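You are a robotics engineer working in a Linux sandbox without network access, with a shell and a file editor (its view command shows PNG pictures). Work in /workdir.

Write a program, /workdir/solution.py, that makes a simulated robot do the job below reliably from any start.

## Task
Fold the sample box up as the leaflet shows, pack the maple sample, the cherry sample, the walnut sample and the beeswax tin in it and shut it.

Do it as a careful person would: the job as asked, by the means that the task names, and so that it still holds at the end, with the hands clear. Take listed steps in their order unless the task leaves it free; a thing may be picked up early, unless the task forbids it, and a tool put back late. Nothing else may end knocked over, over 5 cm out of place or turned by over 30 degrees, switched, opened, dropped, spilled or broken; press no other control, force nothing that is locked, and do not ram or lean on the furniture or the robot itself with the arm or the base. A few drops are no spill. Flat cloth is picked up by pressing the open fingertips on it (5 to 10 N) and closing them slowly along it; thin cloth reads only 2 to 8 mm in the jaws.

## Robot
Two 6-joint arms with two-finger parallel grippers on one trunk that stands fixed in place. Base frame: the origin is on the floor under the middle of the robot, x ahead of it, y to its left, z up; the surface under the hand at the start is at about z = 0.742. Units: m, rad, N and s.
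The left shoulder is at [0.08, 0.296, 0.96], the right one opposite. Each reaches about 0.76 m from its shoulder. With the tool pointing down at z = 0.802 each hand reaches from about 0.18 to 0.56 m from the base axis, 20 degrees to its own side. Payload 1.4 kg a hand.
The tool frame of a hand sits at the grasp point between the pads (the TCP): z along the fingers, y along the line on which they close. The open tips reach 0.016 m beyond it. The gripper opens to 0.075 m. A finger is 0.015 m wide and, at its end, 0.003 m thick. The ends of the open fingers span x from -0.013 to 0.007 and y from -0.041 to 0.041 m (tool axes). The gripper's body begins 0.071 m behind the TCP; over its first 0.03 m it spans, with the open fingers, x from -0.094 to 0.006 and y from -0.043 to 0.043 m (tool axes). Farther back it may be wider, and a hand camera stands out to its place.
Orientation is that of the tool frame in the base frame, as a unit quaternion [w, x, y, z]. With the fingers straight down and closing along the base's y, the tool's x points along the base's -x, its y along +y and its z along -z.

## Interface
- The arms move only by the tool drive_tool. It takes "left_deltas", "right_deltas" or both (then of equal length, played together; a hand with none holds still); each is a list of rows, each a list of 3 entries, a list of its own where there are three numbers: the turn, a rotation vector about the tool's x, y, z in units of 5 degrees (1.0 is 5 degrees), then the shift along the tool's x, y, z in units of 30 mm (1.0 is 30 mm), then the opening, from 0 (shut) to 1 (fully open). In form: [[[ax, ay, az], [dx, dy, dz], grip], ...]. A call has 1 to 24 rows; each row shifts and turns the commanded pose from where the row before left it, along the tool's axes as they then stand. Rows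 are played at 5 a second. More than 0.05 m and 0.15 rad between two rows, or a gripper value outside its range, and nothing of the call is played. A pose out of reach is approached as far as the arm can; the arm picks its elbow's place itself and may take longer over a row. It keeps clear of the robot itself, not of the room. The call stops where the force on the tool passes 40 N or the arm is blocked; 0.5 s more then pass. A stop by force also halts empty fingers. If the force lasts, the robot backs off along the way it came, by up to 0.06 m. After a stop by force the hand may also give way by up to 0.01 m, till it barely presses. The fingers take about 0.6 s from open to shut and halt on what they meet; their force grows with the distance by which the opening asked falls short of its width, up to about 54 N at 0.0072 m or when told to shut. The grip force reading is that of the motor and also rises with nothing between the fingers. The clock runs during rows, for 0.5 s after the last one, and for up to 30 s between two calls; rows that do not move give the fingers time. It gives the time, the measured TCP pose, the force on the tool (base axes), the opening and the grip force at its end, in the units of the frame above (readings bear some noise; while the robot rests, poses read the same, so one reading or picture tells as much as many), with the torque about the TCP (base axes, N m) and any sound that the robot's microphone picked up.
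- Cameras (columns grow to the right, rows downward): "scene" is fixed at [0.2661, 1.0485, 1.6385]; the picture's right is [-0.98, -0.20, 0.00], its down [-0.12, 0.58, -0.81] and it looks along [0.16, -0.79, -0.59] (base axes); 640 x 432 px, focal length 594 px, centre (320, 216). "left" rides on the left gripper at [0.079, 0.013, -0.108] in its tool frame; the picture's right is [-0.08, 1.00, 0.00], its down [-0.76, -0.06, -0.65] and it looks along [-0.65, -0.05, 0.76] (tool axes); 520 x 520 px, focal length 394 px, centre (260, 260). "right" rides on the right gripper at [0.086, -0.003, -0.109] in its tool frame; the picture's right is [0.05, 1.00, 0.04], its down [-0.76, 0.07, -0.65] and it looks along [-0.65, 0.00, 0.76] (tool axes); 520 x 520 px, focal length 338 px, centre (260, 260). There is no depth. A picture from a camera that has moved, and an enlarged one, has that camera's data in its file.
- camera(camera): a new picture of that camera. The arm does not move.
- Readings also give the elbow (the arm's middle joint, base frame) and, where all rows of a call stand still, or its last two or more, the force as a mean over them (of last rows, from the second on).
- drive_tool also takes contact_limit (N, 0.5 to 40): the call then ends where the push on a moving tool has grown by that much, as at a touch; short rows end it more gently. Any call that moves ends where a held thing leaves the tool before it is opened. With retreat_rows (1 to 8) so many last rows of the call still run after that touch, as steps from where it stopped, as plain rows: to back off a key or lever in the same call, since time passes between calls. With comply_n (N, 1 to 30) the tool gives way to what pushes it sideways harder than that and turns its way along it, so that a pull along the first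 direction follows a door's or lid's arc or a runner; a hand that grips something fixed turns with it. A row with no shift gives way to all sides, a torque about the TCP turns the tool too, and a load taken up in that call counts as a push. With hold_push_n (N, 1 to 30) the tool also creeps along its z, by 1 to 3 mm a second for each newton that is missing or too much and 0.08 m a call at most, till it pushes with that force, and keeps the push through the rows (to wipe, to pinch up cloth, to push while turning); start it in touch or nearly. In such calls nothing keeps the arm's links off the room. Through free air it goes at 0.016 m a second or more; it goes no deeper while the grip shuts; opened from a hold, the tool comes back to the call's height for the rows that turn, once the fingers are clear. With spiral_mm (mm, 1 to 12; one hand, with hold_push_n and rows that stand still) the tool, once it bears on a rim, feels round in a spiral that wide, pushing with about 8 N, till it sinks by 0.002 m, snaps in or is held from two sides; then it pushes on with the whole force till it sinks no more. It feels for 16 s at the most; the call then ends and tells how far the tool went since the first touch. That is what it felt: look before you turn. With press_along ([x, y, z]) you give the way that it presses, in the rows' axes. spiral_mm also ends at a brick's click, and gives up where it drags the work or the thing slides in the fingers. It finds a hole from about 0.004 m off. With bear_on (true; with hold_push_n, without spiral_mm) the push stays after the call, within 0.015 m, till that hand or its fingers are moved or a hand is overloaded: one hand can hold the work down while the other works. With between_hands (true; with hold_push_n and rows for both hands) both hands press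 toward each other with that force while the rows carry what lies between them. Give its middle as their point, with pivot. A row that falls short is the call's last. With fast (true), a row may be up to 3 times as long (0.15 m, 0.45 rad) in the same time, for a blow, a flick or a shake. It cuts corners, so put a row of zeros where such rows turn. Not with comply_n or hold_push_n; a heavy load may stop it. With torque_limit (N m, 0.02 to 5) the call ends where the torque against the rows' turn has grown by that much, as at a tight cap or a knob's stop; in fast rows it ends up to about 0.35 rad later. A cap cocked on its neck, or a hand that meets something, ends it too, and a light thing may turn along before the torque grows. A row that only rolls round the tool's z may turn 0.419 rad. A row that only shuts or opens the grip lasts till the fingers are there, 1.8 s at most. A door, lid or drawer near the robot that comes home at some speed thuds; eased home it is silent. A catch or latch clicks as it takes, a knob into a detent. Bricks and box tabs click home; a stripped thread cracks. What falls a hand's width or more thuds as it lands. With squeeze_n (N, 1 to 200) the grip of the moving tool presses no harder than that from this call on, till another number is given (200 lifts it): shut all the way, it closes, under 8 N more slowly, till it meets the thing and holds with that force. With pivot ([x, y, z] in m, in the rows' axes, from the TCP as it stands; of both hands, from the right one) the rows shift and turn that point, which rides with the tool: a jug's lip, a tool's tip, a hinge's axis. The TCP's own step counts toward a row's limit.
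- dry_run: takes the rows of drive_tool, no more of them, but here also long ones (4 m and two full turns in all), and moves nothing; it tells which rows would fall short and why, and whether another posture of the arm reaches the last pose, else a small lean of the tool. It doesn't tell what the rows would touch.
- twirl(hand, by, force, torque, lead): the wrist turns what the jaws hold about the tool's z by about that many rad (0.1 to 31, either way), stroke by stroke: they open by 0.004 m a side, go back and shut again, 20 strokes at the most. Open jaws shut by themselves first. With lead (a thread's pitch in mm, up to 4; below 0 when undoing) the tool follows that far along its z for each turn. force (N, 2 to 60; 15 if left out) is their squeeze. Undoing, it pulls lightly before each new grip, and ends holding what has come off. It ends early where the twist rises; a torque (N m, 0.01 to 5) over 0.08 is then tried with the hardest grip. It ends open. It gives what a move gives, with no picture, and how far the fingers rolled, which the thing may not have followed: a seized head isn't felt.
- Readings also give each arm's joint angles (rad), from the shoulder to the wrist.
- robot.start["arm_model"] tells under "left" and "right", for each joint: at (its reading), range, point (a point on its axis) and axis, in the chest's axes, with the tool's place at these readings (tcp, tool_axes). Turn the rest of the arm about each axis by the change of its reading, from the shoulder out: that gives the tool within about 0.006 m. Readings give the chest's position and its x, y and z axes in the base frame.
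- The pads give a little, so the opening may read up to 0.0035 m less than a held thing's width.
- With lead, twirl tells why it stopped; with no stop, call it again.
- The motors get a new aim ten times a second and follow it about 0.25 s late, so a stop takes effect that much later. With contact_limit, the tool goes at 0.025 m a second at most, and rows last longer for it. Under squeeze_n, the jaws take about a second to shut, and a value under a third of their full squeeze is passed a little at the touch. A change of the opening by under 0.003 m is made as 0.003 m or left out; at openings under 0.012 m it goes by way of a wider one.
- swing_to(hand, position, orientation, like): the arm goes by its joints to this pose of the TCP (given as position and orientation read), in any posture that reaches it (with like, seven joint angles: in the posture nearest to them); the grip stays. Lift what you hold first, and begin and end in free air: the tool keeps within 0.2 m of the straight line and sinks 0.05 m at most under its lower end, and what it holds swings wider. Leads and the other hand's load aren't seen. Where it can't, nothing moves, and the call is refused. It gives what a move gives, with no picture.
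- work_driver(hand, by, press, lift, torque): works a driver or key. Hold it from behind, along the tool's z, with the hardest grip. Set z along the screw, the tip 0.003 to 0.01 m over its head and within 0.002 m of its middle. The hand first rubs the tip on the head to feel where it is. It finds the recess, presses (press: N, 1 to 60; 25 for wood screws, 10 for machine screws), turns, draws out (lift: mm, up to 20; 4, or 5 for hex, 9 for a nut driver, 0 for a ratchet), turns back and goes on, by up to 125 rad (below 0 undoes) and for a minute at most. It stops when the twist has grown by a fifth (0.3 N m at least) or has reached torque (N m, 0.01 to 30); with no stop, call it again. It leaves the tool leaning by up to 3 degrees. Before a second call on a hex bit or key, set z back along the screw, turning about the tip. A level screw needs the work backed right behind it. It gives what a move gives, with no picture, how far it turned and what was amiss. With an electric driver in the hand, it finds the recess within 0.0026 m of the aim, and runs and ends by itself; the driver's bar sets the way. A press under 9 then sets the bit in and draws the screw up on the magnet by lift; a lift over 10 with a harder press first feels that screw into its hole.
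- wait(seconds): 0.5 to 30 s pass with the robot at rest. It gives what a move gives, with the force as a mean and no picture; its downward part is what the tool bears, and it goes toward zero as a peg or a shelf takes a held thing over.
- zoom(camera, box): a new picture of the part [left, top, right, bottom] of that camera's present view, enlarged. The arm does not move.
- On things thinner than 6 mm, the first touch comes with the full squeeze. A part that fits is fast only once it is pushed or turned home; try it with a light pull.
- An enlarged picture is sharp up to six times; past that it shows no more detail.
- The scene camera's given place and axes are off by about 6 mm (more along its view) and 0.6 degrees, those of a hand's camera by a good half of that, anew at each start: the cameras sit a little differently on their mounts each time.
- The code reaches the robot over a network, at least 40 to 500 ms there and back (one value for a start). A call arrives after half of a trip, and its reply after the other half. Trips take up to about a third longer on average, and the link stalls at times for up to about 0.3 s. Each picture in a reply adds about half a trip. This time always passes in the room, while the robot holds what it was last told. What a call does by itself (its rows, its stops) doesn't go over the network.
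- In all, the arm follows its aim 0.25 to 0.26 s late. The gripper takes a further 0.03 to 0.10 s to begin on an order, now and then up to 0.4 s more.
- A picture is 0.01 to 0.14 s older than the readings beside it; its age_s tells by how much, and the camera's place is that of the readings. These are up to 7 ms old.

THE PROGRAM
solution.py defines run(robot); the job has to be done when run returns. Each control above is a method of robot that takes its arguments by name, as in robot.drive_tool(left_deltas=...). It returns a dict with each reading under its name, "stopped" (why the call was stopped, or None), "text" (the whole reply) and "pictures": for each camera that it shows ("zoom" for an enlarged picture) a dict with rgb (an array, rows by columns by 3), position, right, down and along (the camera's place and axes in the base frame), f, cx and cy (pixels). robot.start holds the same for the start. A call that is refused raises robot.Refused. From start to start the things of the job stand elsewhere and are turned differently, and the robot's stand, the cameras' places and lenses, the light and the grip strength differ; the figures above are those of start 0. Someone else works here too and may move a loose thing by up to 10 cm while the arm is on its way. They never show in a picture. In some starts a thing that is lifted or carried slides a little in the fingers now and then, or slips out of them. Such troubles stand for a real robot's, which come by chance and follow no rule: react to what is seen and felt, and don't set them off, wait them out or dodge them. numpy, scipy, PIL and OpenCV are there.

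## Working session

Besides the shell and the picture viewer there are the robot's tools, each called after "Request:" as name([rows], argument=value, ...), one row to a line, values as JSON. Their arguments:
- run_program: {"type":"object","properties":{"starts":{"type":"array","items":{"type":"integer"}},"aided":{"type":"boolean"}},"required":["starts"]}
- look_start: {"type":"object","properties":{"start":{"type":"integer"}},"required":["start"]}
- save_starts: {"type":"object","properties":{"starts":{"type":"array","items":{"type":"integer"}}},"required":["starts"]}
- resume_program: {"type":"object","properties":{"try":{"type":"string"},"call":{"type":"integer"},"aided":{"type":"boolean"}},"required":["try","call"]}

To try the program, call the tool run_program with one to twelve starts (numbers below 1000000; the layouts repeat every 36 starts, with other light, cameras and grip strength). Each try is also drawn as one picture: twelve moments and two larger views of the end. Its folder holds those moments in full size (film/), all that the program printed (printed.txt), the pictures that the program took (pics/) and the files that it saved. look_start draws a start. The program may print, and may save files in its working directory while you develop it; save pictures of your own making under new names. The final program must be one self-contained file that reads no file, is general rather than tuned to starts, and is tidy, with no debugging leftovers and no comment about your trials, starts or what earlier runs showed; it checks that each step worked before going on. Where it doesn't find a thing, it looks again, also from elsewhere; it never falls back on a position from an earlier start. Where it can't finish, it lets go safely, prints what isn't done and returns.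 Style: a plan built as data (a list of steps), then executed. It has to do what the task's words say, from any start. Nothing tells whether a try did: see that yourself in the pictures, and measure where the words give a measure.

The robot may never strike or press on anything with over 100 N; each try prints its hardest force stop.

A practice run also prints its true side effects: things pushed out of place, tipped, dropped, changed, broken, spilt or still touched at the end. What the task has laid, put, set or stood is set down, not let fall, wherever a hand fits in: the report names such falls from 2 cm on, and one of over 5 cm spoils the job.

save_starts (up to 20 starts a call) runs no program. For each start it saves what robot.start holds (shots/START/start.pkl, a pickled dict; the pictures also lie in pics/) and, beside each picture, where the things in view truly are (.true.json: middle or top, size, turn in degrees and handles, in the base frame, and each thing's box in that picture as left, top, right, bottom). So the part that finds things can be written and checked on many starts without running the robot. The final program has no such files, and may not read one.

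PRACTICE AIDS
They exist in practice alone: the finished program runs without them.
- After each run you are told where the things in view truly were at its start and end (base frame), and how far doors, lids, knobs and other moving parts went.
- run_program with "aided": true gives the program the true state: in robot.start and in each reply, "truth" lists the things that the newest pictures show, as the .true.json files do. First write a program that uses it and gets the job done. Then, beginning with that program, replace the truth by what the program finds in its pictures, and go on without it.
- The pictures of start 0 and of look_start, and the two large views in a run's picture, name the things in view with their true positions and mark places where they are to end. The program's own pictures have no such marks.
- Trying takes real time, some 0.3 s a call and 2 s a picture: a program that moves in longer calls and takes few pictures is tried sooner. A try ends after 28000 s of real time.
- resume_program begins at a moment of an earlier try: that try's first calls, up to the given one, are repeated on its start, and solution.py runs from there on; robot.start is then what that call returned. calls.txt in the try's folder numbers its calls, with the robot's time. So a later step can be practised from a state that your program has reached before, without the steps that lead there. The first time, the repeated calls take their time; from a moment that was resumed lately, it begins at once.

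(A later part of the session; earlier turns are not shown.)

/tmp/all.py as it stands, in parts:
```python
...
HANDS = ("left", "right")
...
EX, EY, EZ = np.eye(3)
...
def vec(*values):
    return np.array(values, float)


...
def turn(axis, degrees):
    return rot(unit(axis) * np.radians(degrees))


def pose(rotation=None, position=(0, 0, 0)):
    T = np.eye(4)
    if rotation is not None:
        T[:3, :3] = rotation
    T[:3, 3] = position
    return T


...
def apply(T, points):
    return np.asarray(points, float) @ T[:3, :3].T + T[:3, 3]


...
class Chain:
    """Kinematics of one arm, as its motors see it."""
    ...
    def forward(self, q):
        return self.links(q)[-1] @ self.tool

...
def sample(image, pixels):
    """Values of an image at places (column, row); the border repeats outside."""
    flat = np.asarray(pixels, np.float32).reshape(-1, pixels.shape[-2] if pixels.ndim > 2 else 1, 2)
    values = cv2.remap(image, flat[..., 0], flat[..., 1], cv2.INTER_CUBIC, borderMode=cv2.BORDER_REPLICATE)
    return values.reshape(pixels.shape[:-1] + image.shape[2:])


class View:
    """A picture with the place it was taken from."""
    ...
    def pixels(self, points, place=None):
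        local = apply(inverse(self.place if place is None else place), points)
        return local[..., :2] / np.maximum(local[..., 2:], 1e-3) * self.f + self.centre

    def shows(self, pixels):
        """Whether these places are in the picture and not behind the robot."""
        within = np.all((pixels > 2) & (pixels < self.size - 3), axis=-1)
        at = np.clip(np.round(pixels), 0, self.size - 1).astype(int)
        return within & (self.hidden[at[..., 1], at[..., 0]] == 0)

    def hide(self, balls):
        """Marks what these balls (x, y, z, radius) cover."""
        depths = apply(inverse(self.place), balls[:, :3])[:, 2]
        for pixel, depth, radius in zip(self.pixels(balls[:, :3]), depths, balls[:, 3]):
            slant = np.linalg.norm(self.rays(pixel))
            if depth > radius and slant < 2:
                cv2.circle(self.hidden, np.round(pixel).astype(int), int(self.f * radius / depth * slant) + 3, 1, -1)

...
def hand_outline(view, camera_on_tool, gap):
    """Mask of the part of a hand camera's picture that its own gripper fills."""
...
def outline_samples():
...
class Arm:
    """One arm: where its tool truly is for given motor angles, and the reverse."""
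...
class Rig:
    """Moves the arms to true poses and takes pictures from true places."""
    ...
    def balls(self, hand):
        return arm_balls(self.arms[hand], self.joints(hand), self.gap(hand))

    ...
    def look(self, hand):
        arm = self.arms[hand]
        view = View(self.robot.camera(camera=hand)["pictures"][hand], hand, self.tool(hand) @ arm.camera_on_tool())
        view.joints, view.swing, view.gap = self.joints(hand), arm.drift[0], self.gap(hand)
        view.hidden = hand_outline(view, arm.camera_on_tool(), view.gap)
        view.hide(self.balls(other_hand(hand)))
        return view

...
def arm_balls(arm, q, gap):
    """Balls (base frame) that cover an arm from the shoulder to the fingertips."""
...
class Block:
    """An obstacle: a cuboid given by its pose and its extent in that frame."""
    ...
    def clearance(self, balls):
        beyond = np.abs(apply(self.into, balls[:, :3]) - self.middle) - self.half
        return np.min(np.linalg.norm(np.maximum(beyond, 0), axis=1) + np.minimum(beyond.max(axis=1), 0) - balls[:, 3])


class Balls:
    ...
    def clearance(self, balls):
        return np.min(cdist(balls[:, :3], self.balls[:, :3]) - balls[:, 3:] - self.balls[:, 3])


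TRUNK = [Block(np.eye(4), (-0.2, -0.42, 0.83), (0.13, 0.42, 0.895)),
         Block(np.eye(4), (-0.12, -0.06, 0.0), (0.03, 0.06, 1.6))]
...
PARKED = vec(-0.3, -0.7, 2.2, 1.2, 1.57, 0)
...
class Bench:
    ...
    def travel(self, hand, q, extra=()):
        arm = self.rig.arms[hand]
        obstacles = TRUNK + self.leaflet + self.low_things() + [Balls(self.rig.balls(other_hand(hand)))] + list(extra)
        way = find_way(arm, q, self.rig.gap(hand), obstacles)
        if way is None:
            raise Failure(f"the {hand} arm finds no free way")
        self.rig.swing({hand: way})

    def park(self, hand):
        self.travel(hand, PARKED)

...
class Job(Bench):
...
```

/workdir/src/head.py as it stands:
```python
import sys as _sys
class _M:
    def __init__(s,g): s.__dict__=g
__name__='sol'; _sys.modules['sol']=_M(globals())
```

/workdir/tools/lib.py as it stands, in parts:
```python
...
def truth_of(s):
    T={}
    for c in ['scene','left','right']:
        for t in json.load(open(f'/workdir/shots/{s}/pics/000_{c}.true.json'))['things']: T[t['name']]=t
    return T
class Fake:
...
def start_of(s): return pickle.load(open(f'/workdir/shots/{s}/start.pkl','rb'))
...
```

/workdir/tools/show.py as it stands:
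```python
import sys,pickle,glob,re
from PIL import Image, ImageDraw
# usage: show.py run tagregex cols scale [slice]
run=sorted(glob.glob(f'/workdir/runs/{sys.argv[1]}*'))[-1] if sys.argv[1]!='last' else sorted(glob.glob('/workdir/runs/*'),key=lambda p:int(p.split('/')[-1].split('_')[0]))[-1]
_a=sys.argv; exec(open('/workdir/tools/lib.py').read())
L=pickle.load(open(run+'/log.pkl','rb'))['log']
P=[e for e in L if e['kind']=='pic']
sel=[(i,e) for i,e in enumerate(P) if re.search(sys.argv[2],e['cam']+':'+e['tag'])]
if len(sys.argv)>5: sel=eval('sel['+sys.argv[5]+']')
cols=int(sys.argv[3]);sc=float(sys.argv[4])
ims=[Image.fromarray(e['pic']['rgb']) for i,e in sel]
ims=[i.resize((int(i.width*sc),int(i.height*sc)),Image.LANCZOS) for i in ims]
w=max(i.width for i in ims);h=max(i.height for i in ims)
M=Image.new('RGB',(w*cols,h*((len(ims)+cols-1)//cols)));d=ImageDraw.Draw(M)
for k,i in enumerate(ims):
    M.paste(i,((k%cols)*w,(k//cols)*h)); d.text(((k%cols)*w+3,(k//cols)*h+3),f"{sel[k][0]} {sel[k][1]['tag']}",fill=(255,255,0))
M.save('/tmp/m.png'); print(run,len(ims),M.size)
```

Request:
save_starts(starts=[48,38,3603])

```text
shots/48: start.pkl, pics/000_scene.true.json, pics/000_right.true.json, pics/000_left.true.json
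shots/38: start.pkl, pics/000_scene.true.json, pics/000_right.true.json, pics/000_left.true.json
shots/3603: start.pkl, pics/000_scene.true.json, pics/000_right.true.json, pics/000_left.true.json
```

```bash
cd /workdir && python3 - <<'E'
exec(open('tools/lib.py').read())
for a in (12,48,2,38,3,3603):
    T=truth_of(a); st=start_of(a)
    print(a,[(k[:3],t['centre'],t['size'][0],t['yaw']) for k,t in sorted(T.items()) if k.endswith(('sample','tin','box'))], np.round(st['pictures']['scene']['position'],2))
E
python3 tools/edges.py >/dev/null; du -sh runs/0[0-3]* | sort -h | tail -3; ls runs/070*
```

```text
12 [('bee', [0.41, -0.308, 0.743], 0.049, -160.0), ('che', [0.718, 0.369, 0.743], 0.096, -112.0), ('map', [0.347, 0.424, 0.743], 0.096, 20.0), ('sam', [0.47, 0.077, 0.736], 0.193, -169.0), ('wal', [0.46, 0.465, 0.743], 0.096, 63.0)] [-0.08  1.3   1.96]
48 [('bee', [0.41, -0.308, 0.743], 0.049, -160.0), ('che', [0.718, 0.369, 0.743], 0.096, -112.0), ('map', [0.347, 0.424, 0.743], 0.096, 20.0), ('sam', [0.47, 0.077, 0.736], 0.193, -169.0), ('wal', [0.46, 0.465, 0.743], 0.096, 63.0)] [ 0.21 -0.58  1.53]
2 [('bee', [0.312, -0.243, 0.745], 0.048, -84.0), ('che', [0.386, 0.282, 0.744], 0.094, -52.0), ('map', [0.522, 0.287, 0.744], 0.094, 90.0), ('sam', [0.441, -0.019, 0.737], 0.193, -159.0), ('wal', [0.685, 0.321, 0.744], 0.094, 93.0)] [ 0.23 -0.72  1.47]
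38 [('bee', [0.312, -0.243, 0.745], 0.048, -84.0), ('che', [0.386, 0.282, 0.744], 0.094, -52.0), ('map', [0.522, 0.287, 0.744], 0.094, 90.0), ('sam', [0.441, -0.019, 0.737], 0.193, -159.0), ('wal', [0.685, 0.321, 0.744], 0.094, 93.0)] [0.09 0.35 2.12]
3 [('bee', [0.567, -0.548, 0.755], 0.049, 15.0), ('che', [0.578, 0.221, 0.754], 0.101, -177.0), ('map', [0.481, 0.333, 0.754], 0.101, 123.0), ('sam', [0.487, -0.193, 0.746], 0.193, 19.0), ('wal', [0.741, 0.145, 0.754], 0.101, -32.0)] [-0.22  0.93  2.16]
3603 [('bee', [0.567, -0.548, 0.755], 0.049, 15.0), ('che', [0.578, 0.221, 0.754], 0.101, -177.0), ('map', [0.481, 0.333, 0.754], 0.101, 123.0), ('sam', [0.487, -0.193, 0.746], 0.193, 19.0), ('wal', [0.741, 0.145, 0.754], 0.101, -32.0)] [0.18 0.49 1.68]
562M	runs/037_start12
694M	runs/038_start12
717M	runs/039_start12
calls.txt
ck_clasped.pkl
ck_half.pkl
film
film.png
log.pkl
pics
printed.txt
solution.py
```

View /tmp/m.png

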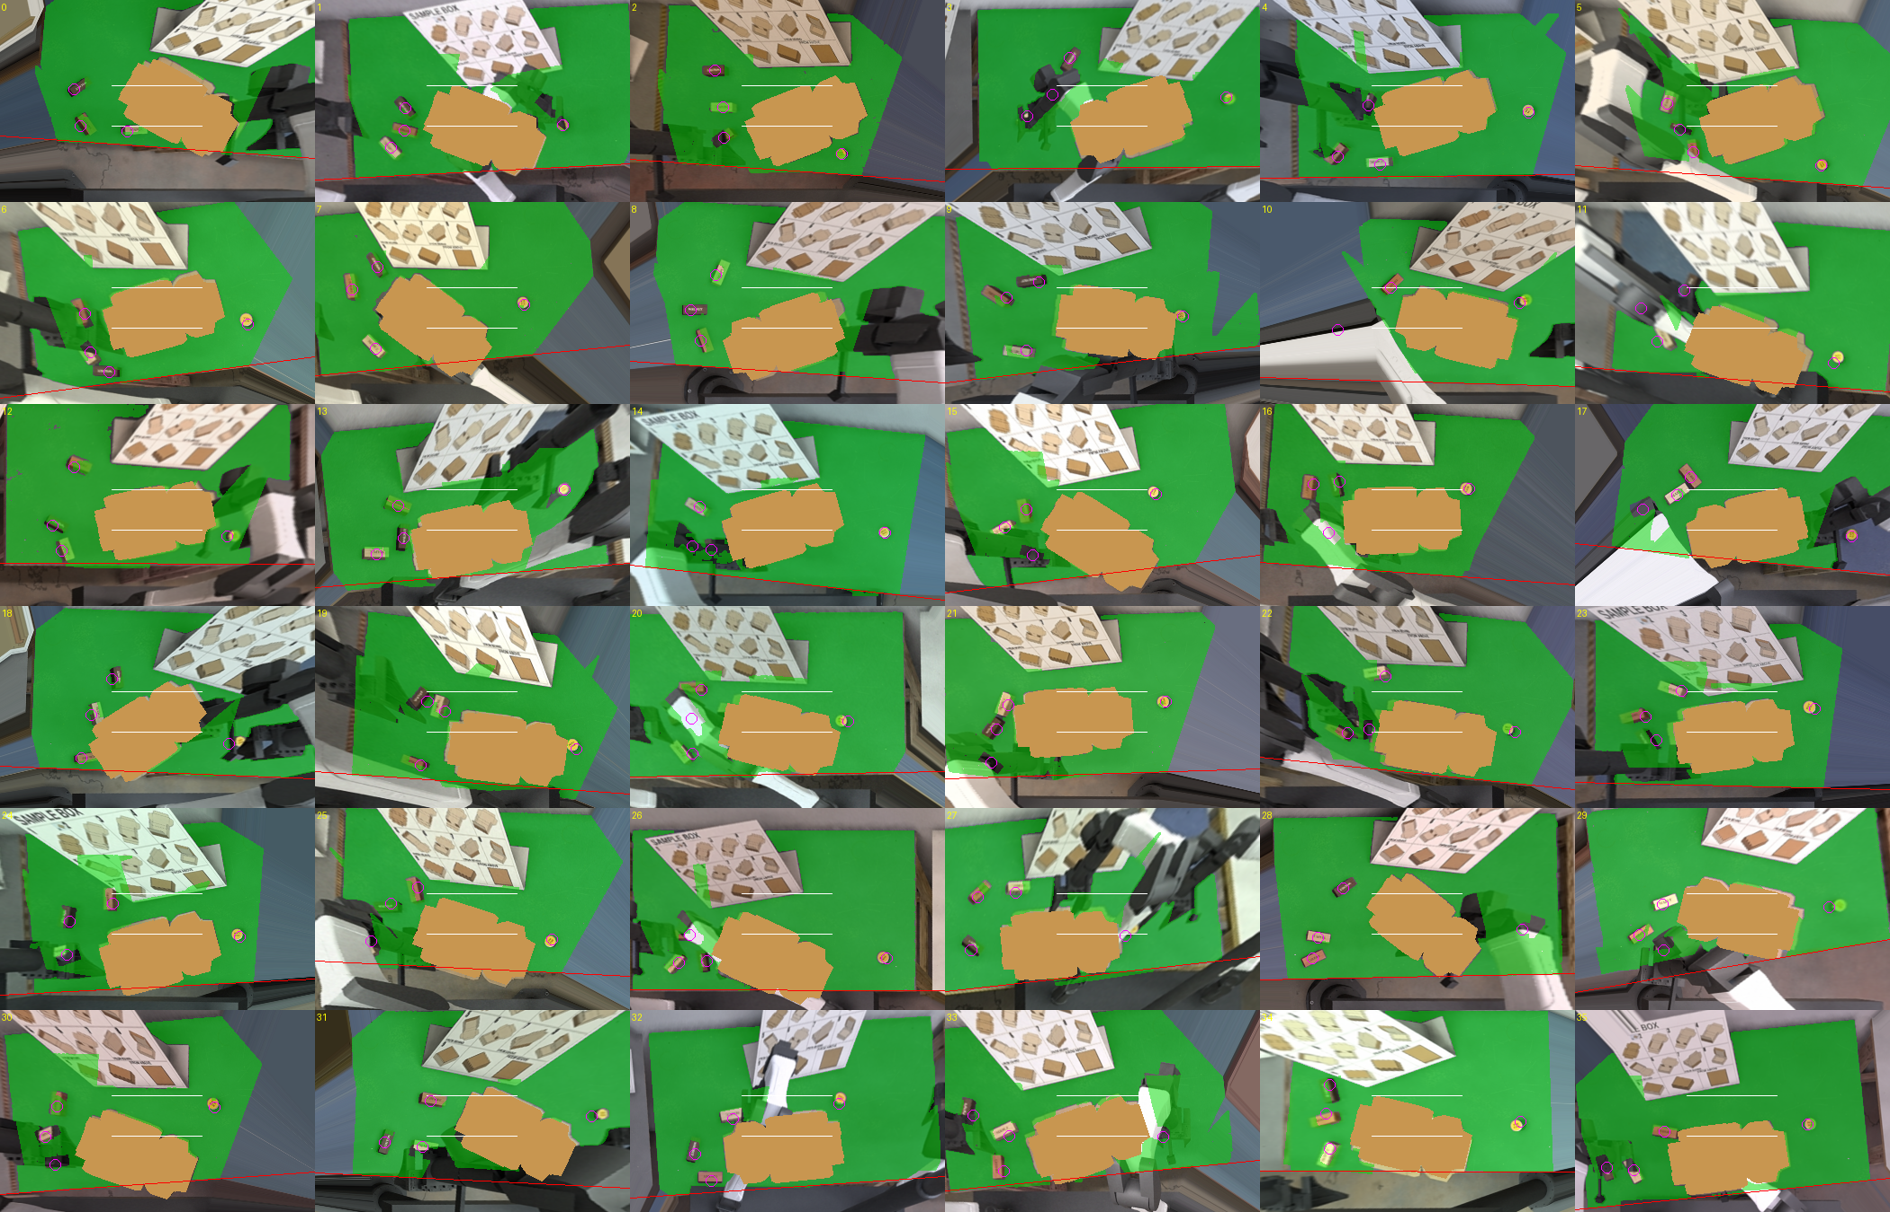

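```bash
cd /workdir && rm -rf runs/00[3-9]*/{pics,film,log.pkl} runs/0[12]*/{pics,film,log.pkl} runs/03[0-5]*/{pics,film} runs/0[4-6]*/pics; du -sh runs; cat > /tmp/c.py <<'E'
exec(open('/workdir/tools/lib.py').read())
R={}
for s in range(36):
    st=start_of(s); T=truth_of(s); b=T['sample box']; B=pose(turn(EZ,b['yaw']),b['centre'])
    pts,nr=outline_samples()
    v=View(st['pictures']['scene'],'scene'); rig=Rig(Fake(st)); v.hide(np.vstack([rig.balls(h) for h in HANDS]))
    def col(P):
        px=v.pixels(P); ok=v.shows(px)
        return np.median(sample(v.smooth,px)[ok],0) if ok.sum()>3 else None
    card=col(apply(B,pts-nr*0.03)); tab=col(apply(B,pts+nr*0.03))
    if card is None: continue
    R.setdefault('card',[]).append(card); R.setdefault('rawtab',[]).append(tab); R.setdefault('table',[]).append(tab/card*(170,135,95))
    for t in json.load(open(f'/workdir/shots/{s}/pics/000_scene.true.json'))['things']:
        if t['name'].endswith(('sample','tin')):
            l,u,r,d=t['box']; px=np.array([((l+r)/2+i,(u+d)/2-1+j) for i in(-2,0,2) for j in (-2,0,2)])
            if v.shows(px).all(): R.setdefault(t['name'],[]).append(np.median(sample(v.smooth,px),0)/card*(170,135,95))
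for k,a in R.items():
    a=np.array(a); print(k,len(a),'med',np.median(a,0).round(),'lo',np.percentile(a,5,0).round(),'hi',np.percentile(a,95,0).round(),'warmth',np.percentile((a[:,0]-a[:,2])/(a[:,0]+a[:,2]+20),(0,10,50,90,100)))
E
python3 /tmp/c.py; python3 tools/show.py 036 'left|right' 6 0.6 0:18
```

```text
16G	runs
/workdir/runs/036_start12 18 (1872, 936)Traceback (most recent call last):
  File "/tmp/c.py", line 15, in <module>
    l,u,r,d=t['box']; px=np.array([((l+r)/2+i,(u+d)/2-1+j) for i in(-2,0,2) for j in (-2,0,2)])
            ~^^^^^^^
KeyError: 'box'
```

View /tmp/m.png

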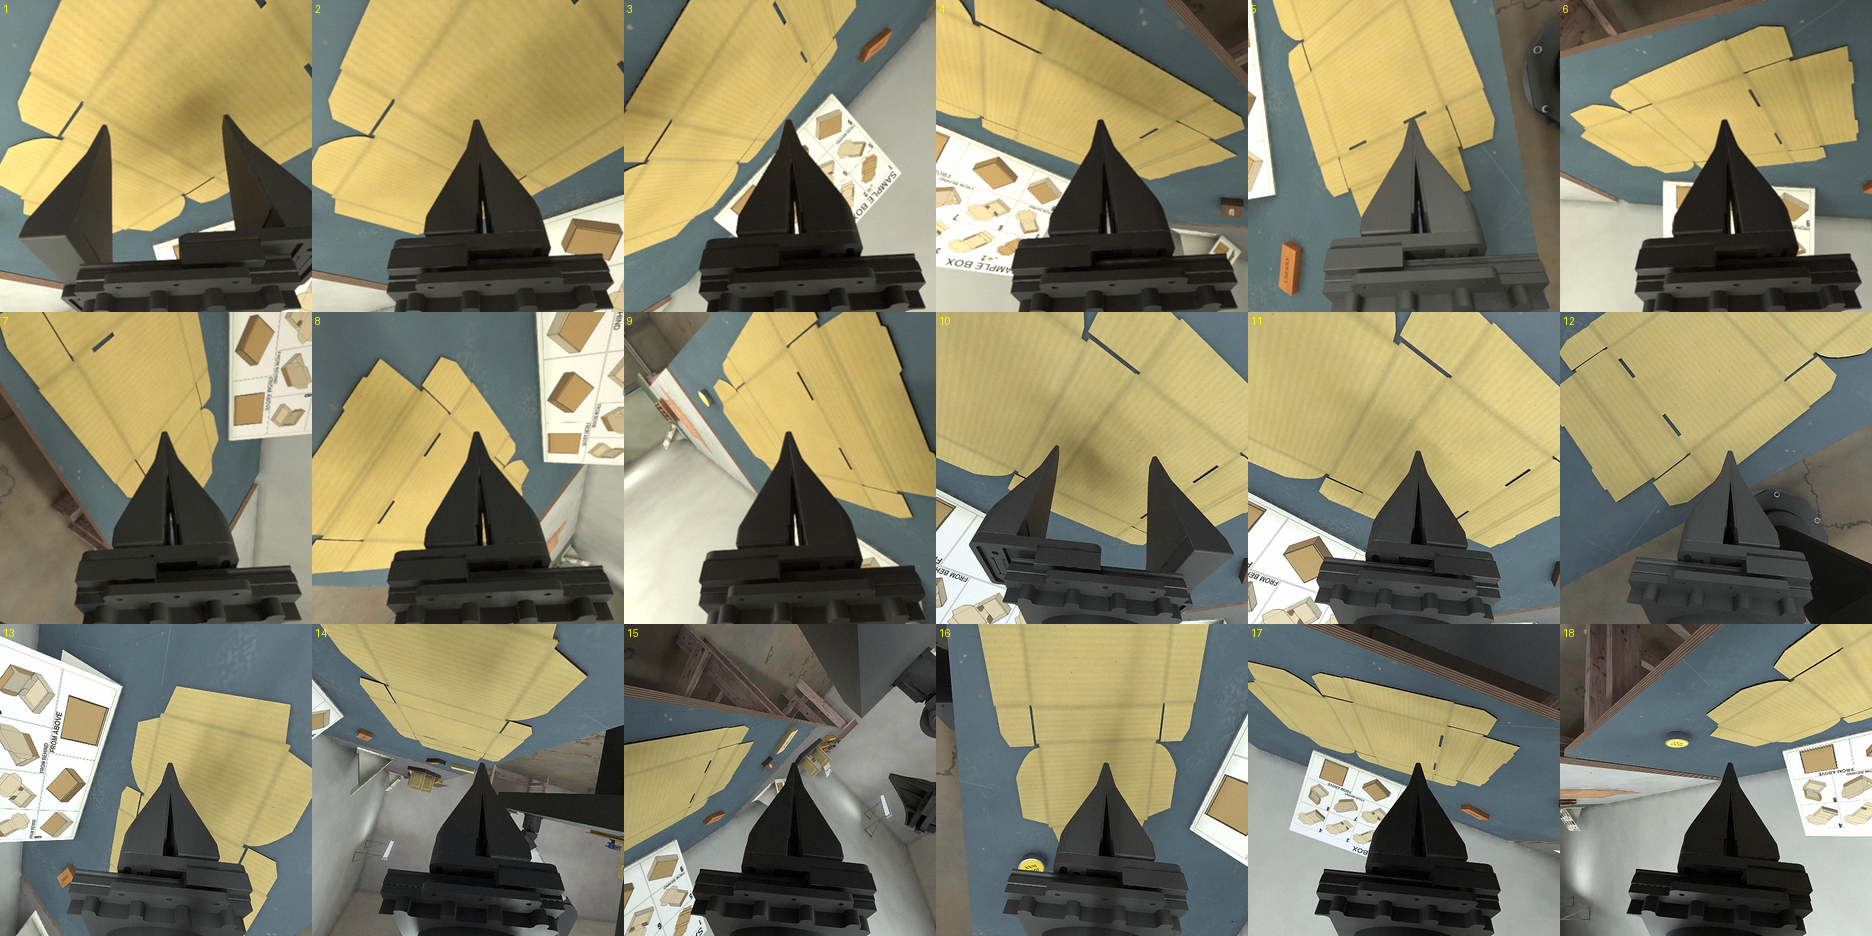

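```bash
cd /workdir && du -sh runs/039*/* | sort -h | tail -5; sed -i "s/if t\['name'\].endswith(('sample','tin')):/if t['name'].endswith(('sample','tin')) and 'box' in t:/" /tmp/c.py; python3 /tmp/c.py; python3 - <<'E'
exec(open('/workdir/tools/lib.py').read())
A=[]
for s in range(36):
    st=start_of(s); A.append([*st['left_position'],*st['right_position'],st['pictures']['left']['f'],st['pictures']['right']['f'],truth_of(s)['sample box']['foot_top_z'][0]])
np.set_printoptions(precision=3); print(np.min(A,0),np.max(A,0),sep='\n')
c=Chain(start_of(0),'left'); print(c.low,c.high); print(c.forward(PARKED)); c=Chain(start_of(0),'right'); print(c.low,c.high); print(c.forward(PARKED))
print(Arm(start_of(0),'left').mount)
E
```

```text
3.1M	runs/039_start12/film
10M	runs/039_start12/pics
28M	runs/039_start12/log.pkl
338M	runs/039_start12/ck_fs.pkl
338M	runs/039_start12/ck_ns.pkl
card 36 med [172. 154. 116.] lo [151. 123.  87.] hi [212. 183. 142.] warmth [0.12 0.14 0.19 0.26 0.29]
rawtab 36 med [ 84.  95. 113.] lo [69. 80. 92.] hi [110. 116. 136.] warmth [-0.23 -0.18 -0.12 -0.08 -0.04]
table 36 med [83. 86. 94.] lo [65. 72. 74.] hi [ 97. 101. 111.] warmth [-0.13 -0.11 -0.06 -0.01  0.02]
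maple sample 25 med [177. 146. 101.] lo [146. 119.  79.] hi [206. 173. 131.] warmth [0.19 0.21 0.25 0.28 0.29]
cherry sample 29 med [150.  97.  65.] lo [128.  76.  50.] hi [169. 112.  78.] warmth [0.31 0.33 0.36 0.41 0.43]
walnut sample 25 med [109.  85.  67.] lo [79. 57. 43.] hi [156. 126. 102.] warmth [0.12 0.16 0.21 0.25 0.29]
beeswax tin 26 med [199. 154.  56.] lo [167. 131.  43.] hi [238. 193.  79.] warmth [0.37 0.45 0.5  0.59 0.64]
[  0.205   0.152   0.944   0.267  -0.555   0.941 312.6   312.2     0.731]
[  0.363   0.597   1.029   0.366   0.039   0.997 394.3   394.2     0.749]
[-2.583 -1.536  0.035 -1.536  0.035 -2.059] [3.019 2.059 3.054 1.536 3.107 2.059]
[[-0.864 -0.295  0.408  0.206]
 [-0.267  0.955  0.126  0.345]
 [-0.427 -0.001 -0.904  1.003]
 [ 0.     0.     0.     1.   ]]
[-2.583 -1.536  0.035 -1.536  0.035 -2.059] [3.019 2.059 3.054 1.536 3.107 2.059]
[[-0.864  0.295  0.409  0.206]
 [ 0.267  0.956 -0.125 -0.345]
 [-0.427  0.001 -0.904  1.003]
 [ 0.     0.     0.     1.   ]]
[[-0.08  -0.76  -0.645  0.08 ]
 [ 0.997 -0.065 -0.048  0.013]
 [-0.006 -0.647  0.762 -0.109]
 [ 0.     0.     0.     1.   ]]
```

```bash
cd /workdir && ls -la runs/*/ck_* | awk '{s+=$5} END {print s/1e9}'; for d in runs/0[0-2]* runs/03[0-5]* runs/03[89]* runs/04[0-5]* runs/047* runs/049* runs/05[0-2]* runs/05[4-6]* runs/05[89]* runs/06[0-4]*; do rm -f $d/ck_*; done; du -sh runs; cat > /tmp/o.py <<'E'
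exec(open('/workdir/tools/lib.py').read())
st=start_of(0); arm=Arm(st,'left'); v=View(st['pictures']['left'],'left'); print(v.f)
v.hidden=hand_outline(v,arm.mount,0.075)
xs=np.arange(.10,.95,.02); ys=np.arange(-.8,.801,.02); X,Y=np.meshgrid(xs,ys,indexing='ij'); G=np.stack([X,Y,0*X+.742],-1)
want=(X>.2)&(X<.80)&(np.abs(Y)<.66)&(np.hypot(X-.08,np.abs(Y)-.296)<.78)
rnd=np.random.default_rng(0); C=[]
for _ in range(30000):
    q=np.round(rnd.uniform((-1.0,-.7,.8,.8,1.0,-1.9),(1.2,.8,2.4,1.45,2.2,1.9)),1)
    T=arm.chain.forward(q)
    if T[2,3]<.95 or T[2,2]>-.6: continue
    b=arm_balls(arm,q,.075)
    if min(t.clearance(b) for t in TRUNK+[Block(np.eye(4),(.6,-.5,0),(1,.4,1.1))])<.04 or (b[:,1]-b[:,3]).min()<0.02: continue
    cam=T@arm.mount; m=v.shows(v.pixels(G,cam)); m=cv2.erode(m.astype(np.uint8),cv2.getStructuringElement(cv2.MORPH_ELLIPSE,(7,7)))
    steep=(cam[2,3]-.742)/np.linalg.norm(G-cam[:3,3],axis=-1); val=m*(0.5+steep)
    C.append((q,np.maximum(val,val[:,::-1])[want]))
V=np.array([c[1] for c in C]); print(V.shape)
for n in (4,5):
    best=None
    for t in range(10):
        S=list(rnd.integers(len(V),size=n))
        for it in range(4*n):
            S.pop(0); S.append(int(np.argmax(np.maximum(V,V[S].max(0)).sum(1))))
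        sc=V[S].max(0).mean()
        if best is None or sc>best[0]: best=(sc,S)
    cov=V[best[1]].max(0); print(n,best[0],'uncovered',(cov==0).mean(),'steep med',np.median(cov)-.5); print(np.array(sorted([tuple(C[k][0]) for k in best[1]])))
    print(G[want][(cov==0)&(G[want][:,1]>0)][:,:2].T)
E
python3 /tmp/o.py
```

```text
15.6981
6.3G	runs
394.3
(9472, 1913)
4 1.3236469835415947 uncovered 0.005227391531625719 steep med 0.8521753954223477
[[-0.2 -0.2  1.7  1.4  2.1 -1.7]
 [ 0.3 -0.1  1.4  1.4  2.2 -1.9]
 [ 0.5 -0.3  1.4  1.3  1.3 -1.9]
 [ 0.6 -0.4  1.5  1.3  1.1  1.8]]
[[0.44 0.44 0.46 0.46]
 [0.   0.02 0.   0.02]]
5 1.371482979942774 uncovered 0.0010454783063251437 steep med 0.9002292060425772
[[-0.2 -0.5  1.9  1.3  2.2 -1.7]
 [ 0.3 -0.1  1.4  1.4  2.2 -1.9]
 [ 0.4  0.1  1.   1.3  1.9 -1.9]
 [ 0.8 -0.4  1.4  1.3  1.4 -1.7]
 [ 1.2 -0.4  1.8  1.3  2.1 -1.8]]
[[0.58]
 [0.6 ]]
```

```bash
cd /workdir && cat > exp/a5.py <<'E'
OVERVIEW = [vec(1.2, -0.4, 1.8, 1.3, 2.1, -1.8), vec(0.8, -0.4, 1.4, 1.3, 1.4, -1.7), vec(0.4, 0.1, 1.0, 1.3, 1.9, -1.9),
            vec(0.3, -0.1, 1.4, 1.4, 2.2, -1.9), vec(-0.2, -0.5, 1.9, 1.3, 2.2, -1.7)]
def main(spy):
    job=spy.job=Job(spy); job.leaflet=[Block(np.eye(4),(.6,-.5,0),(1,.4,1.1))]
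    for h in HANDS: job.park(h)
    spy.camera(camera='scene')
    for h in HANDS:
        for q in OVERVIEW:
            job.travel(h,q); job.rig.look(h)
        job.park(h)
E
./mk a5
```

```text
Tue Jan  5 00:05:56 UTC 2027
```

Request:
run_program(starts=[36,39,42,43,45,46,53,55,57,60,62,69], aided=true)

```text
start 36: the program ran to its end; ended at 50 s after 27 calls; force stops 0; side effects: none; picture: runs/072_start36/film.png
truly, at the start (base frame, m): sample box middle [0.548, -0.035, 0.744], turned 151.0 degrees; maple sample middle [0.414, 0.133, 0.752], turned -87.0 degrees; sample box inside top [0.547, -0.036, 0.745], turned 151.0 degrees; cherry sample middle [0.438, 0.342, 0.752], turned -145.0 degrees; walnut sample middle [0.603, 0.371, 0.752], turned 125.0 degrees; beeswax tin middle [0.511, -0.494, 0.752], turned -151.0 degrees; sample box lid flap middle [0.397, -0.302, 0.744], turned to 0.0 degrees (shut 90.0, open 0.0); maple panel middle [0.562, 0.794, 0.817], turned -56.0 degrees; sample box lid middle [0.445, -0.217, 0.744], turned to 0.0 degrees (shut 90.0, open 0.0); sample box right lid wing middle [0.346, -0.165, 0.744], turned to 0.0 degrees (shut 90.0, open 0.0); sample box left lid wing middle [0.541, -0.275, 0.744], turned to 0.0 degrees (shut 90.0, open 0.0)
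truly, at the end (base frame, m): sample box middle [0.548, -0.035, 0.744], turned 151.0 degrees; maple sample middle [0.414, 0.133, 0.752], turned -87.0 degrees; sample box inside top [0.547, -0.036, 0.745], turned 151.0 degrees; cherry sample middle [0.438, 0.342, 0.752], turned -145.0 degrees; walnut sample middle [0.603, 0.371, 0.752], turned 125.0 degrees; beeswax tin middle [0.511, -0.494, 0.752], turned -151.0 degrees; sample box lid flap middle [0.397, -0.302, 0.744], turned to 0.0 degrees (shut 90.0, open 0.0); sample box right lid wing middle [0.346, -0.165, 0.744], turned to 0.0 degrees (shut 90.0, open 0.0); sample box lid middle [0.445, -0.217, 0.744], turned to 0.0 degrees (shut 90.0, open 0.0); sample box right back ear middle [0.389, -0.068, 0.744], turned to 0.0 degrees (shut 90.0, open 0.0); sample box left lid wing middle [0.541, -0.275, 0.744], turned to 0.0 degrees (shut 90.0, open 0.0); sample box back wall middle [0.495, -0.128, 0.744], turned to -0.0 degrees (shut 90.0, open 0.0)
truly, parts that move: sample box lid flap turns from 90 (shut) to 0 (open) degrees: 0 at the start, 0 to 0 on the way, 0 at the end; sample box lid turns from 90 (shut) to 0 (open) degrees: 0 at the start, 0 to 0 on the way, 0 at the end; sample box right lid wing turns from 90 (shut) to 0 (open) degrees: 0 at the start, 0 to 0 on the way, 0 at the end; sample box left lid wing turns from 90 (shut) to 0 (open) degrees: 0 at the start, 0 to 0 on the way, 0 at the end; sample box right back ear turns from 90 (shut) to 0 (open) degrees: 0 at the start, 0 to 0 on the way, 0 at the end; sample box back wall turns from 90 (shut) to 0 (open) degrees: -0 at the start, -0 to -0 on the way, -0 at the end; sample box right side turns from 90 (shut) to 0 (open) degrees: 0 at the start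, 0 to 0 on the way, 0 at the end; sample box right front ear turns from 90 (shut) to 0 (open) degrees: -0 at the start, -0 to -0 on the way, -0 at the end

start 39: the program ran to its end; ended at 53 s after 27 calls; force stops 0; side effects: none; picture: runs/072_start39/film.png
truly, at the start (base frame, m): sample box middle [0.487, -0.193, 0.746], turned 19.0 degrees; maple sample middle [0.481, 0.333, 0.754], turned 123.0 degrees; sample box inside top [0.486, -0.191, 0.748], turned 19.0 degrees; cherry sample middle [0.578, 0.221, 0.754], turned -177.0 degrees; walnut sample middle [0.741, 0.145, 0.754], turned -32.0 degrees; beeswax tin middle [0.567, -0.548, 0.755], turned 15.0 degrees; sample box left side middle [0.371, -0.233, 0.746], turned to 0.0 degrees (shut 90.0, open 0.0); sample box left front ear middle [0.406, -0.335, 0.746], turned to -0.0 degrees (shut 90.0, open 0.0); sample box left back ear middle [0.336, -0.132, 0.746], turned to 0.0 degrees (shut 90.0, open 0.0); sample box front wall middle [0.522, -0.295, 0.746], turned to -0.0 degrees (shut 90.0, open 0.0); sample box back wall middle [0.452, -0.092, 0.746], turned to -0.0 degrees (shut 90.0, open 0.0); sample box wall top middle [0.531, -0.322, 0.746], turned to -0.0 degrees (shut 90.0, open 0.0); sample box left lid wing middle [0.312, -0.029, 0.746], turned to 0.0 degrees (shut 90.0, open 0.0); sample box inner wall middle [0.54, -0.349, 0.746], turned to -0.0 degrees (shut 90.0, open 0.0); sample box lid middle [0.418, 0.005, 0.746], turned to 0.0 degrees (shut 90.0, open 0.0); sample box right side middle [0.602, -0.153, 0.746], turned to 0.0 degrees (shut 90.0, open 0.0)
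truly, at the end (base frame, m): sample box middle [0.487, -0.193, 0.746], turned 19.0 degrees; maple sample middle [0.481, 0.333, 0.754], turned 123.0 degrees; sample box inside top [0.486, -0.191, 0.748], turned 19.0 degrees; cherry sample middle [0.578, 0.221, 0.754], turned -177.0 degrees; walnut sample middle [0.741, 0.145, 0.754], turned -32.0 degrees; beeswax tin middle [0.567, -0.548, 0.755], turned 15.0 degrees; sample box left side middle [0.371, -0.233, 0.746], turned to 0.0 degrees (shut 90.0, open 0.0); sample box left front ear middle [0.406, -0.335, 0.746], turned to -0.0 degrees (shut 90.0, open 0.0); sample box left back ear middle [0.336, -0.132, 0.746], turned to 0.0 degrees (shut 90.0, open 0.0); sample box lid flap middle [0.386, 0.097, 0.746], turned to 0.0 degrees (shut 90.0, open 0.0); sample box front wall middle [0.522, -0.295, 0.746], turned to -0.0 degrees (shut 90.0, open 0.0); sample box wall top middle [0.531, -0.322, 0.746], turned to -0.0 degrees (shut 90.0, open 0.0); sample box left lid wing middle [0.312, -0.029, 0.746], turned to 0.0 degrees (shut 90.0, open 0.0); sample box inner wall middle [0.54, -0.349, 0.746], turned to -0.0 degrees (shut 90.0, open 0.0); sample box back wall middle [0.452, -0.092, 0.746], turned to -0.0 degrees (shut 90.0, open 0.0)
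truly, parts that move: sample box left side turns from 90 (shut) to 0 (open) degrees: 0 at the start, 0 to 0 on the way, 0 at the end; sample box left front ear turns from 90 (shut) to 0 (open) degrees: -0 at the start, -0 to -0 on the way, -0 at the end; sample box left back ear turns from 90 (shut) to 0 (open) degrees: 0 at the start, 0 to 0 on the way, 0 at the end; sample box front wall turns from 90 (shut) to 0 (open) degrees: -0 at the start, -0 to -0 on the way, -0 at the end; sample box back wall turns from 90 (shut) to 0 (open) degrees: -0 at the start, -0 to -0 on the way, -0 at the end; sample box wall top turns from 90 (shut) to 0 (open) degrees: -0 at the start, -0 to -0 on the way, -0 at the end; sample box left lid wing turns from 90 (shut) to 0 (open) degrees: 0 at the start, 0 to 0 on the way, 0 at the end; sample box inner wall turns from 90 (shut) to 0 (open) degrees: -0 at the start, -0 to -0 on the way, -0 at the end

start 42: the program ran to its end; ended at 49 s after 27 calls; force stops 0; side effects: none; picture: runs/072_start42/film.png
truly, at the start (base frame, m): sample box middle [0.48, 0.038, 0.739], turned -165.0 degrees; maple sample middle [0.328, 0.299, 0.746], turned 33.0 degrees; sample box inside top [0.481, 0.037, 0.741], turned -165.0 degrees; cherry sample middle [0.502, 0.32, 0.746], turned -165.0 degrees; walnut sample middle [0.244, 0.216, 0.746], turned 86.0 degrees; sample box right back ear middle [0.391, -0.097, 0.739], turned to 0.0 degrees (shut 90.0, open 0.0); sample box right side middle [0.362, 0.006, 0.739], turned to 0.0 degrees (shut 90.0, open 0.0); sample box right lid wing middle [0.428, -0.196, 0.739], turned to 0.0 degrees (shut 90.0, open 0.0); sample box inner wall middle [0.437, 0.197, 0.739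], turned to -0.0 degrees (shut 90.0, open 0.0); sample box right front ear middle [0.334, 0.11, 0.739], turned to -0.0 degrees (shut 90.0, open 0.0); sample box wall top middle [0.444, 0.17, 0.739], turned to -0.0 degrees (shut 90.0, open 0.0); sample box back wall middle [0.508, -0.065, 0.739], turned to -0.0 degrees (shut 90.0, open 0.0); sample box front wall middle [0.452, 0.142, 0.739], turned to -0.0 degrees (shut 90.0, open 0.0); sample box lid middle [0.535, -0.163, 0.739], turned to 0.0 degrees (shut 90.0, open 0.0); sample box left front ear middle [0.57, 0.174, 0.739], turned to -0.0 degrees (shut 90.0, open 0.0); sample box lid flap middle [0.561, -0.258, 0.739], turned to 0.0 degrees (shut 90.0, open 0.0)
truly, at the end (base frame, m): sample box middle [0.48, 0.038, 0.739], turned -165.0 degrees; maple sample middle [0.328, 0.299, 0.746], turned 33.0 degrees; sample box inside top [0.481, 0.037, 0.741], turned -165.0 degrees; cherry sample middle [0.502, 0.32, 0.746], turned -165.0 degrees; walnut sample middle [0.244, 0.216, 0.746], turned 86.0 degrees; beeswax tin middle [0.456, -0.401, 0.748], turned 87.0 degrees; sample box right lid wing middle [0.428, -0.196, 0.739], turned to 0.0 degrees (shut 90.0, open 0.0); sample box right front ear middle [0.334, 0.11, 0.739], turned to -0.0 degrees (shut 90.0, open 0.0); sample box inner wall middle [0.437, 0.197, 0.739], turned to -0.0 degrees (shut 90.0, open 0.0); sample box wall top middle [0.444, 0.17, 0.739], turned to -0.0 degrees (shut 90.0, open 0.0); sample box right back ear middle [0.391, -0.097, 0.739], turned to 0.0 degrees (shut 90.0, open 0.0); sample box front wall middle [0.452, 0.142, 0.739], turned to -0.0 degrees (shut 90.0, open 0.0); sample box lid flap middle [0.561, -0.258, 0.739],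 turned to 0.0 degrees (shut 90.0, open 0.0)
truly, parts that move: sample box right back ear turns from 90 (shut) to 0 (open) degrees: 0 at the start, 0 to 0 on the way, 0 at the end; sample box right side turns from 90 (shut) to 0 (open) degrees: 0 at the start, 0 to 0 on the way, 0 at the end; sample box right lid wing turns from 90 (shut) to 0 (open) degrees: 0 at the start, 0 to 0 on the way, 0 at the end; sample box inner wall turns from 90 (shut) to 0 (open) degrees: -0 at the start, -0 to -0 on the way, -0 at the end; sample box right front ear turns from 90 (shut) to 0 (open) degrees: -0 at the start, -0 to -0 on the way, -0 at the end; sample box wall top turns from 90 (shut) to 0 (open) degrees: -0 at the start, -0 to -0 on the way, -0 at the end; sample box back wall turns from 90 (shut) to 0 (open) degrees: -0 at the start, -0 to -0 on the way, -0 at the end; sample box front wall turns from 90 (shut) to 0 (open) degrees: -0 at the start, -0 to -0 on the way, -0 at the end

start 43: the program ran to its end; ended at 46 s after 27 calls; force stops 0; side effects: none; picture: runs/072_start43/film.png
truly, at the start (base frame, m): sample box middle [0.484, 0.225, 0.734], turned 144.0 degrees; maple sample middle [0.347, 0.43, 0.742], turned -136.0 degrees; sample box inside top [0.483, 0.224, 0.736], turned 144.0 degrees; cherry sample middle [0.612, 0.532, 0.742], turned -171.0 degrees; walnut sample middle [0.709, 0.421, 0.742], turned 30.0 degrees; beeswax tin middle [0.542, -0.229, 0.743], turned -176.0 degrees; sample box lid flap middle [0.304, -0.023, 0.734], turned to 0.0 degrees (shut 90.0, open 0.0); sample box lid middle [0.361, 0.056, 0.734], turned to 0.0 degrees (shut 90.0, open 0.0); sample box right side middle [0.385, 0.297,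 0.734], turned to 0.0 degrees (shut 90.0, open 0.0); sample box right lid wing middle [0.269, 0.119, 0.734], turned to 0.0 degrees (shut 90.0, open 0.0); sample box right front ear middle [0.449, 0.384, 0.734], turned to -0.0 degrees (shut 90.0, open 0.0); sample box left lid wing middle [0.449, -0.012, 0.734], turned to 0.0 degrees (shut 90.0, open 0.0); sample box right back ear middle [0.323, 0.211, 0.734], turned to 0.0 degrees (shut 90.0, open 0.0); sample box back wall middle [0.421, 0.138, 0.734], turned to -0.0 degrees (shut 90.0, open 0.0); sample box front wall middle [0.547, 0.312, 0.734], turned to -0.0 degrees (shut 90.0, open 0.0); sample box wall top middle [0.564, 0.335, 0.734], turned to -0.0 degrees (shut 90.0, open 0.0)
truly, at the end (base frame, m): sample box middle [0.484, 0.225, 0.734], turned 144.0 degrees; maple sample middle [0.347, 0.43, 0.742], turned -136.0 degrees; sample box inside top [0.483, 0.224, 0.736], turned 144.0 degrees; cherry sample middle [0.612, 0.532, 0.742], turned -171.0 degrees; walnut sample middle [0.709, 0.421, 0.742], turned 30.0 degrees; beeswax tin middle [0.542, -0.229, 0.743], turned -176.0 degrees; sample box right back ear middle [0.323, 0.211, 0.734], turned to 0.0 degrees (shut 90.0, open 0.0); sample box right side middle [0.385, 0.297, 0.734], turned to 0.0 degrees (shut 90.0, open 0.0); sample box right lid wing middle [0.269, 0.119, 0.734], turned to 0.0 degrees (shut 90.0, open 0.0); sample box right front ear middle [0.449, 0.384, 0.734], turned to -0.0 degrees (shut 90.0, open 0.0); sample box back wall middle [0.421, 0.138, 0.734], turned to -0.0 degrees (shut 90.0, open 0.0); sample box lid flap middle [0.304, -0.023, 0.734], turned to 0.0 degrees (shut 90.0, open 0.0); sample box lid middle [0.361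, 0.056, 0.734], turned to 0.0 degrees (shut 90.0, open 0.0); sample box front wall middle [0.547, 0.312, 0.734], turned to -0.0 degrees (shut 90.0, open 0.0); sample box wall top middle [0.564, 0.335, 0.734], turned to -0.0 degrees (shut 90.0, open 0.0)
truly, parts that move: sample box lid flap turns from 90 (shut) to 0 (open) degrees: 0 at the start, 0 to 0 on the way, 0 at the end; sample box lid turns from 90 (shut) to 0 (open) degrees: 0 at the start, 0 to 0 on the way, 0 at the end; sample box right side turns from 90 (shut) to 0 (open) degrees: 0 at the start, 0 to 0 on the way, 0 at the end; sample box right lid wing turns from 90 (shut) to 0 (open) degrees: 0 at the start, 0 to 0 on the way, 0 at the end; sample box right front ear turns from 90 (shut) to 0 (open) degrees: -0 at the start, -0 to -0 on the way, -0 at the end; sample box left lid wing turns from 90 (shut) to 0 (open) degrees: 0 at the start, 0 to 0 on the way, 0 at the end; sample box right back ear turns from 90 (shut) to 0 (open) degrees: 0 at the start, 0 to 0 on the way, 0 at the end; sample box back wall turns from 90 (shut) to 0 (open) degrees: -0 at the start, -0 to -0 on the way, -0 at the end

start 45: the program ran to its end; ended at 52 s after 27 calls; force stops 0; side effects: none; picture: runs/072_start45/film.png
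truly, at the start (base frame, m): sample box middle [0.469, 0.008, 0.748], turned 172.0 degrees; maple sample middle [0.337, 0.336, 0.756], turned -100.0 degrees; sample box inside top [0.469, 0.006, 0.749], turned 172.0 degrees; cherry sample middle [0.575, 0.427, 0.756], turned 56.0 degrees; walnut sample middle [0.643, 0.282, 0.756], turned 99.0 degrees; beeswax tin middle [0.491, -0.358, 0.756], turned -74.0 degrees; sample box right back ear middle [0.333, -0.081, 0.748], turned to 0.0 degrees (shut 90.0, open 0.0); sample box right front ear middle [0.364, 0.131, 0.748], turned to -0.0 degrees (shut 90.0, open 0.0); sample box right lid wing middle [0.329, -0.187, 0.748], turned to 0.0 degrees (shut 90.0, open 0.0); sample box right side middle [0.348, 0.025, 0.748], turned to 0.0 degrees (shut 90.0, open 0.0); sample box back wall middle [0.454, -0.098, 0.748], turned to -0.0 degrees (shut 90.0, open 0.0); sample box lid middle [0.44, -0.199, 0.748], turned to 0.0 degrees (shut 90.0, open 0.0); sample box inner wall middle [0.492, 0.171, 0.748], turned to -0.0 degrees (shut 90.0, open 0.0); sample box wall top middle [0.488, 0.143, 0.748], turned to -0.0 degrees (shut 90.0, open 0.0); sample box front wall middle [0.484, 0.114, 0.748], turned to -0.0 degrees (shut 90.0, open 0.0); sample box lid flap middle [0.426, -0.296, 0.748], turned to 0.0 degrees (shut 90.0, open 0.0)
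truly, at the end (base frame, m): sample box middle [0.469, 0.008, 0.748], turned 172.0 degrees; maple sample middle [0.337, 0.336, 0.756], turned -100.0 degrees; sample box inside top [0.469, 0.006, 0.749], turned 172.0 degrees; cherry sample middle [0.575, 0.427, 0.756], turned 56.0 degrees; walnut sample middle [0.643, 0.282, 0.756], turned 99.0 degrees; beeswax tin middle [0.491, -0.358, 0.756], turned -74.0 degrees; sample box right lid wing middle [0.329, -0.187, 0.748], turned to 0.0 degrees (shut 90.0, open 0.0); sample box lid flap middle [0.426, -0.296, 0.748], turned to 0.0 degrees (shut 90.0, open 0.0); sample box right front ear middle [0.364, 0.131, 0.748], turned to -0.0 degrees (shut 90.0, open 0.0); sample box lid middle [0.44, -0.199, 0.748], turned to 0.0 degrees (shut 90.0, open 0.0); sample box right back ear middle [0.333, -0.081, 0.748], turned to 0.0 degrees (shut 90.0, open 0.0); sample box inner wall middle [0.492, 0.171, 0.748], turned to -0.0 degrees (shut 90.0, open 0.0); sample box wall top middle [0.488, 0.143, 0.748], turned to -0.0 degrees (shut 90.0, open 0.0); sample box back wall middle [0.454, -0.098, 0.748], turned to -0.0 degrees (shut 90.0, open 0.0); sample box right side middle [0.348, 0.025, 0.748], turned to 0.0 degrees (shut 90.0, open 0.0); sample box front wall middle [0.484, 0.114, 0.748], turned to -0.0 degrees (shut 90.0, open 0.0)
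truly, parts that move: sample box right back ear turns from 90 (shut) to 0 (open) degrees: 0 at the start, 0 to 0 on the way, 0 at the end; sample box right front ear turns from 90 (shut) to 0 (open) degrees: -0 at the start, -0 to -0 on the way, -0 at the end; sample box right lid wing turns from 90 (shut) to 0 (open) degrees: 0 at the start, 0 to 0 on the way, 0 at the end; sample box right side turns from 90 (shut) to 0 (open) degrees: 0 at the start, 0 to 0 on the way, 0 at the end; sample box back wall turns from 90 (shut) to 0 (open) degrees: -0 at the start, -0 to -0 on the way, -0 at the end; sample box lid turns from 90 (shut) to 0 (open) degrees: 0 at the start, 0 to 0 on the way, 0 at the end; sample box inner wall turns from 90 (shut) to 0 (open) degrees: -0 at the start, -0 to -0 on the way, -0 at the end; sample box wall top turns from 90 (shut) to 0 (open) degrees: -0 at the start, -0 to -0 on the way, -0 at the end

start 46: the program ran to its end; ended at 48 s after 27 calls; force stops 0; side effects: none; picture: runs/072_start46/film.png
truly, at the start (base frame, m): sample box middle [0.428, -0.24, 0.737], turned -13.0 degrees; maple sample middle [0.432, 0.352, 0.745], turned 124.0 degrees; sample box inside top [0.429, -0.238, 0.738], turned -13.0 degrees; cherry sample middle [0.62, 0.118, 0.745], turned -46.0 degrees; walnut sample middle [0.314, 0.134, 0.745], turned 146.0 degrees; beeswax tin middle [0.551, -0.453, 0.745], turned -85.0 degrees; sample box left side middle [0.309, -0.213, 0.737], turned to 0.0 degrees (shut 90.0, open 0.0); sample box left front ear middle [0.286, -0.318, 0.737], turned to -0.0 degrees (shut 90.0, open 0.0); sample box left back ear middle [0.333, -0.109, 0.737], turned to 0.0 degrees (shut 90.0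, open 0.0); sample box front wall middle [0.405, -0.345, 0.737], turned to -0.0 degrees (shut 90.0, open 0.0); sample box wall top middle [0.398, -0.373, 0.737], turned to -0.0 degrees (shut 90.0, open 0.0); sample box back wall middle [0.452, -0.135, 0.737], turned to -0.0 degrees (shut 90.0, open 0.0); sample box inner wall middle [0.392, -0.4, 0.737], turned to -0.0 degrees (shut 90.0, open 0.0); sample box right side middle [0.548, -0.267, 0.737], turned to 0.0 degrees (shut 90.0, open 0.0); sample box left lid wing middle [0.367, -0.008, 0.737], turned to 0.0 degrees (shut 90.0, open 0.0); sample box right front ear middle [0.523, -0.372, 0.737], turned to -0.0 degrees (shut 90.0, open 0.0)
truly, at the end (base frame, m): sample box middle [0.428, -0.24, 0.737], turned -13.0 degrees; maple sample middle [0.432, 0.352, 0.745], turned 124.0 degrees; sample box inside top [0.429, -0.238, 0.738], turned -13.0 degrees; cherry sample middle [0.62, 0.118, 0.745], turned -46.0 degrees; walnut sample middle [0.314, 0.134, 0.745], turned 146.0 degrees; beeswax tin middle [0.551, -0.453, 0.745], turned -85.0 degrees; sample box left front ear middle [0.286, -0.318, 0.737], turned to -0.0 degrees (shut 90.0, open 0.0); sample box left side middle [0.309, -0.213, 0.737], turned to 0.0 degrees (shut 90.0, open 0.0); sample box inner wall middle [0.392, -0.4, 0.737], turned to -0.0 degrees (shut 90.0, open 0.0); sample box wall top middle [0.398, -0.373, 0.737], turned to -0.0 degrees (shut 90.0, open 0.0); sample box front wall middle [0.405, -0.345, 0.737], turned to -0.0 degrees (shut 90.0, open 0.0); sample box left back ear middle [0.333, -0.109, 0.737], turned to 0.0 degrees (shut 90.0, open 0.0); sample box right front ear middle [0.523, -0.372, 0.737], turned to -0.0 degrees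 (shut 90.0, open 0.0); sample box back wall middle [0.452, -0.135, 0.737], turned to -0.0 degrees (shut 90.0, open 0.0); sample box right side middle [0.548, -0.267, 0.737], turned to 0.0 degrees (shut 90.0, open 0.0)
truly, parts that move: sample box left side turns from 90 (shut) to 0 (open) degrees: 0 at the start, 0 to 0 on the way, 0 at the end; sample box left front ear turns from 90 (shut) to 0 (open) degrees: -0 at the start, -0 to -0 on the way, -0 at the end; sample box left back ear turns from 90 (shut) to 0 (open) degrees: 0 at the start, 0 to 0 on the way, 0 at the end; sample box front wall turns from 90 (shut) to 0 (open) degrees: -0 at the start, -0 to -0 on the way, -0 at the end; sample box wall top turns from 90 (shut) to 0 (open) degrees: -0 at the start, -0 to -0 on the way, -0 at the end; sample box back wall turns from 90 (shut) to 0 (open) degrees: -0 at the start, -0 to -0 on the way, -0 at the end; sample box inner wall turns from 90 (shut) to 0 (open) degrees: -0 at the start, -0 to -0 on the way, -0 at the end; sample box right side turns from 90 (shut) to 0 (open) degrees: 0 at the start, 0 to 0 on the way, 0 at the end

start 53: the program ran to its end; ended at 46 s after 27 calls; force stops 0; side effects: none; picture: runs/072_start53/film.png
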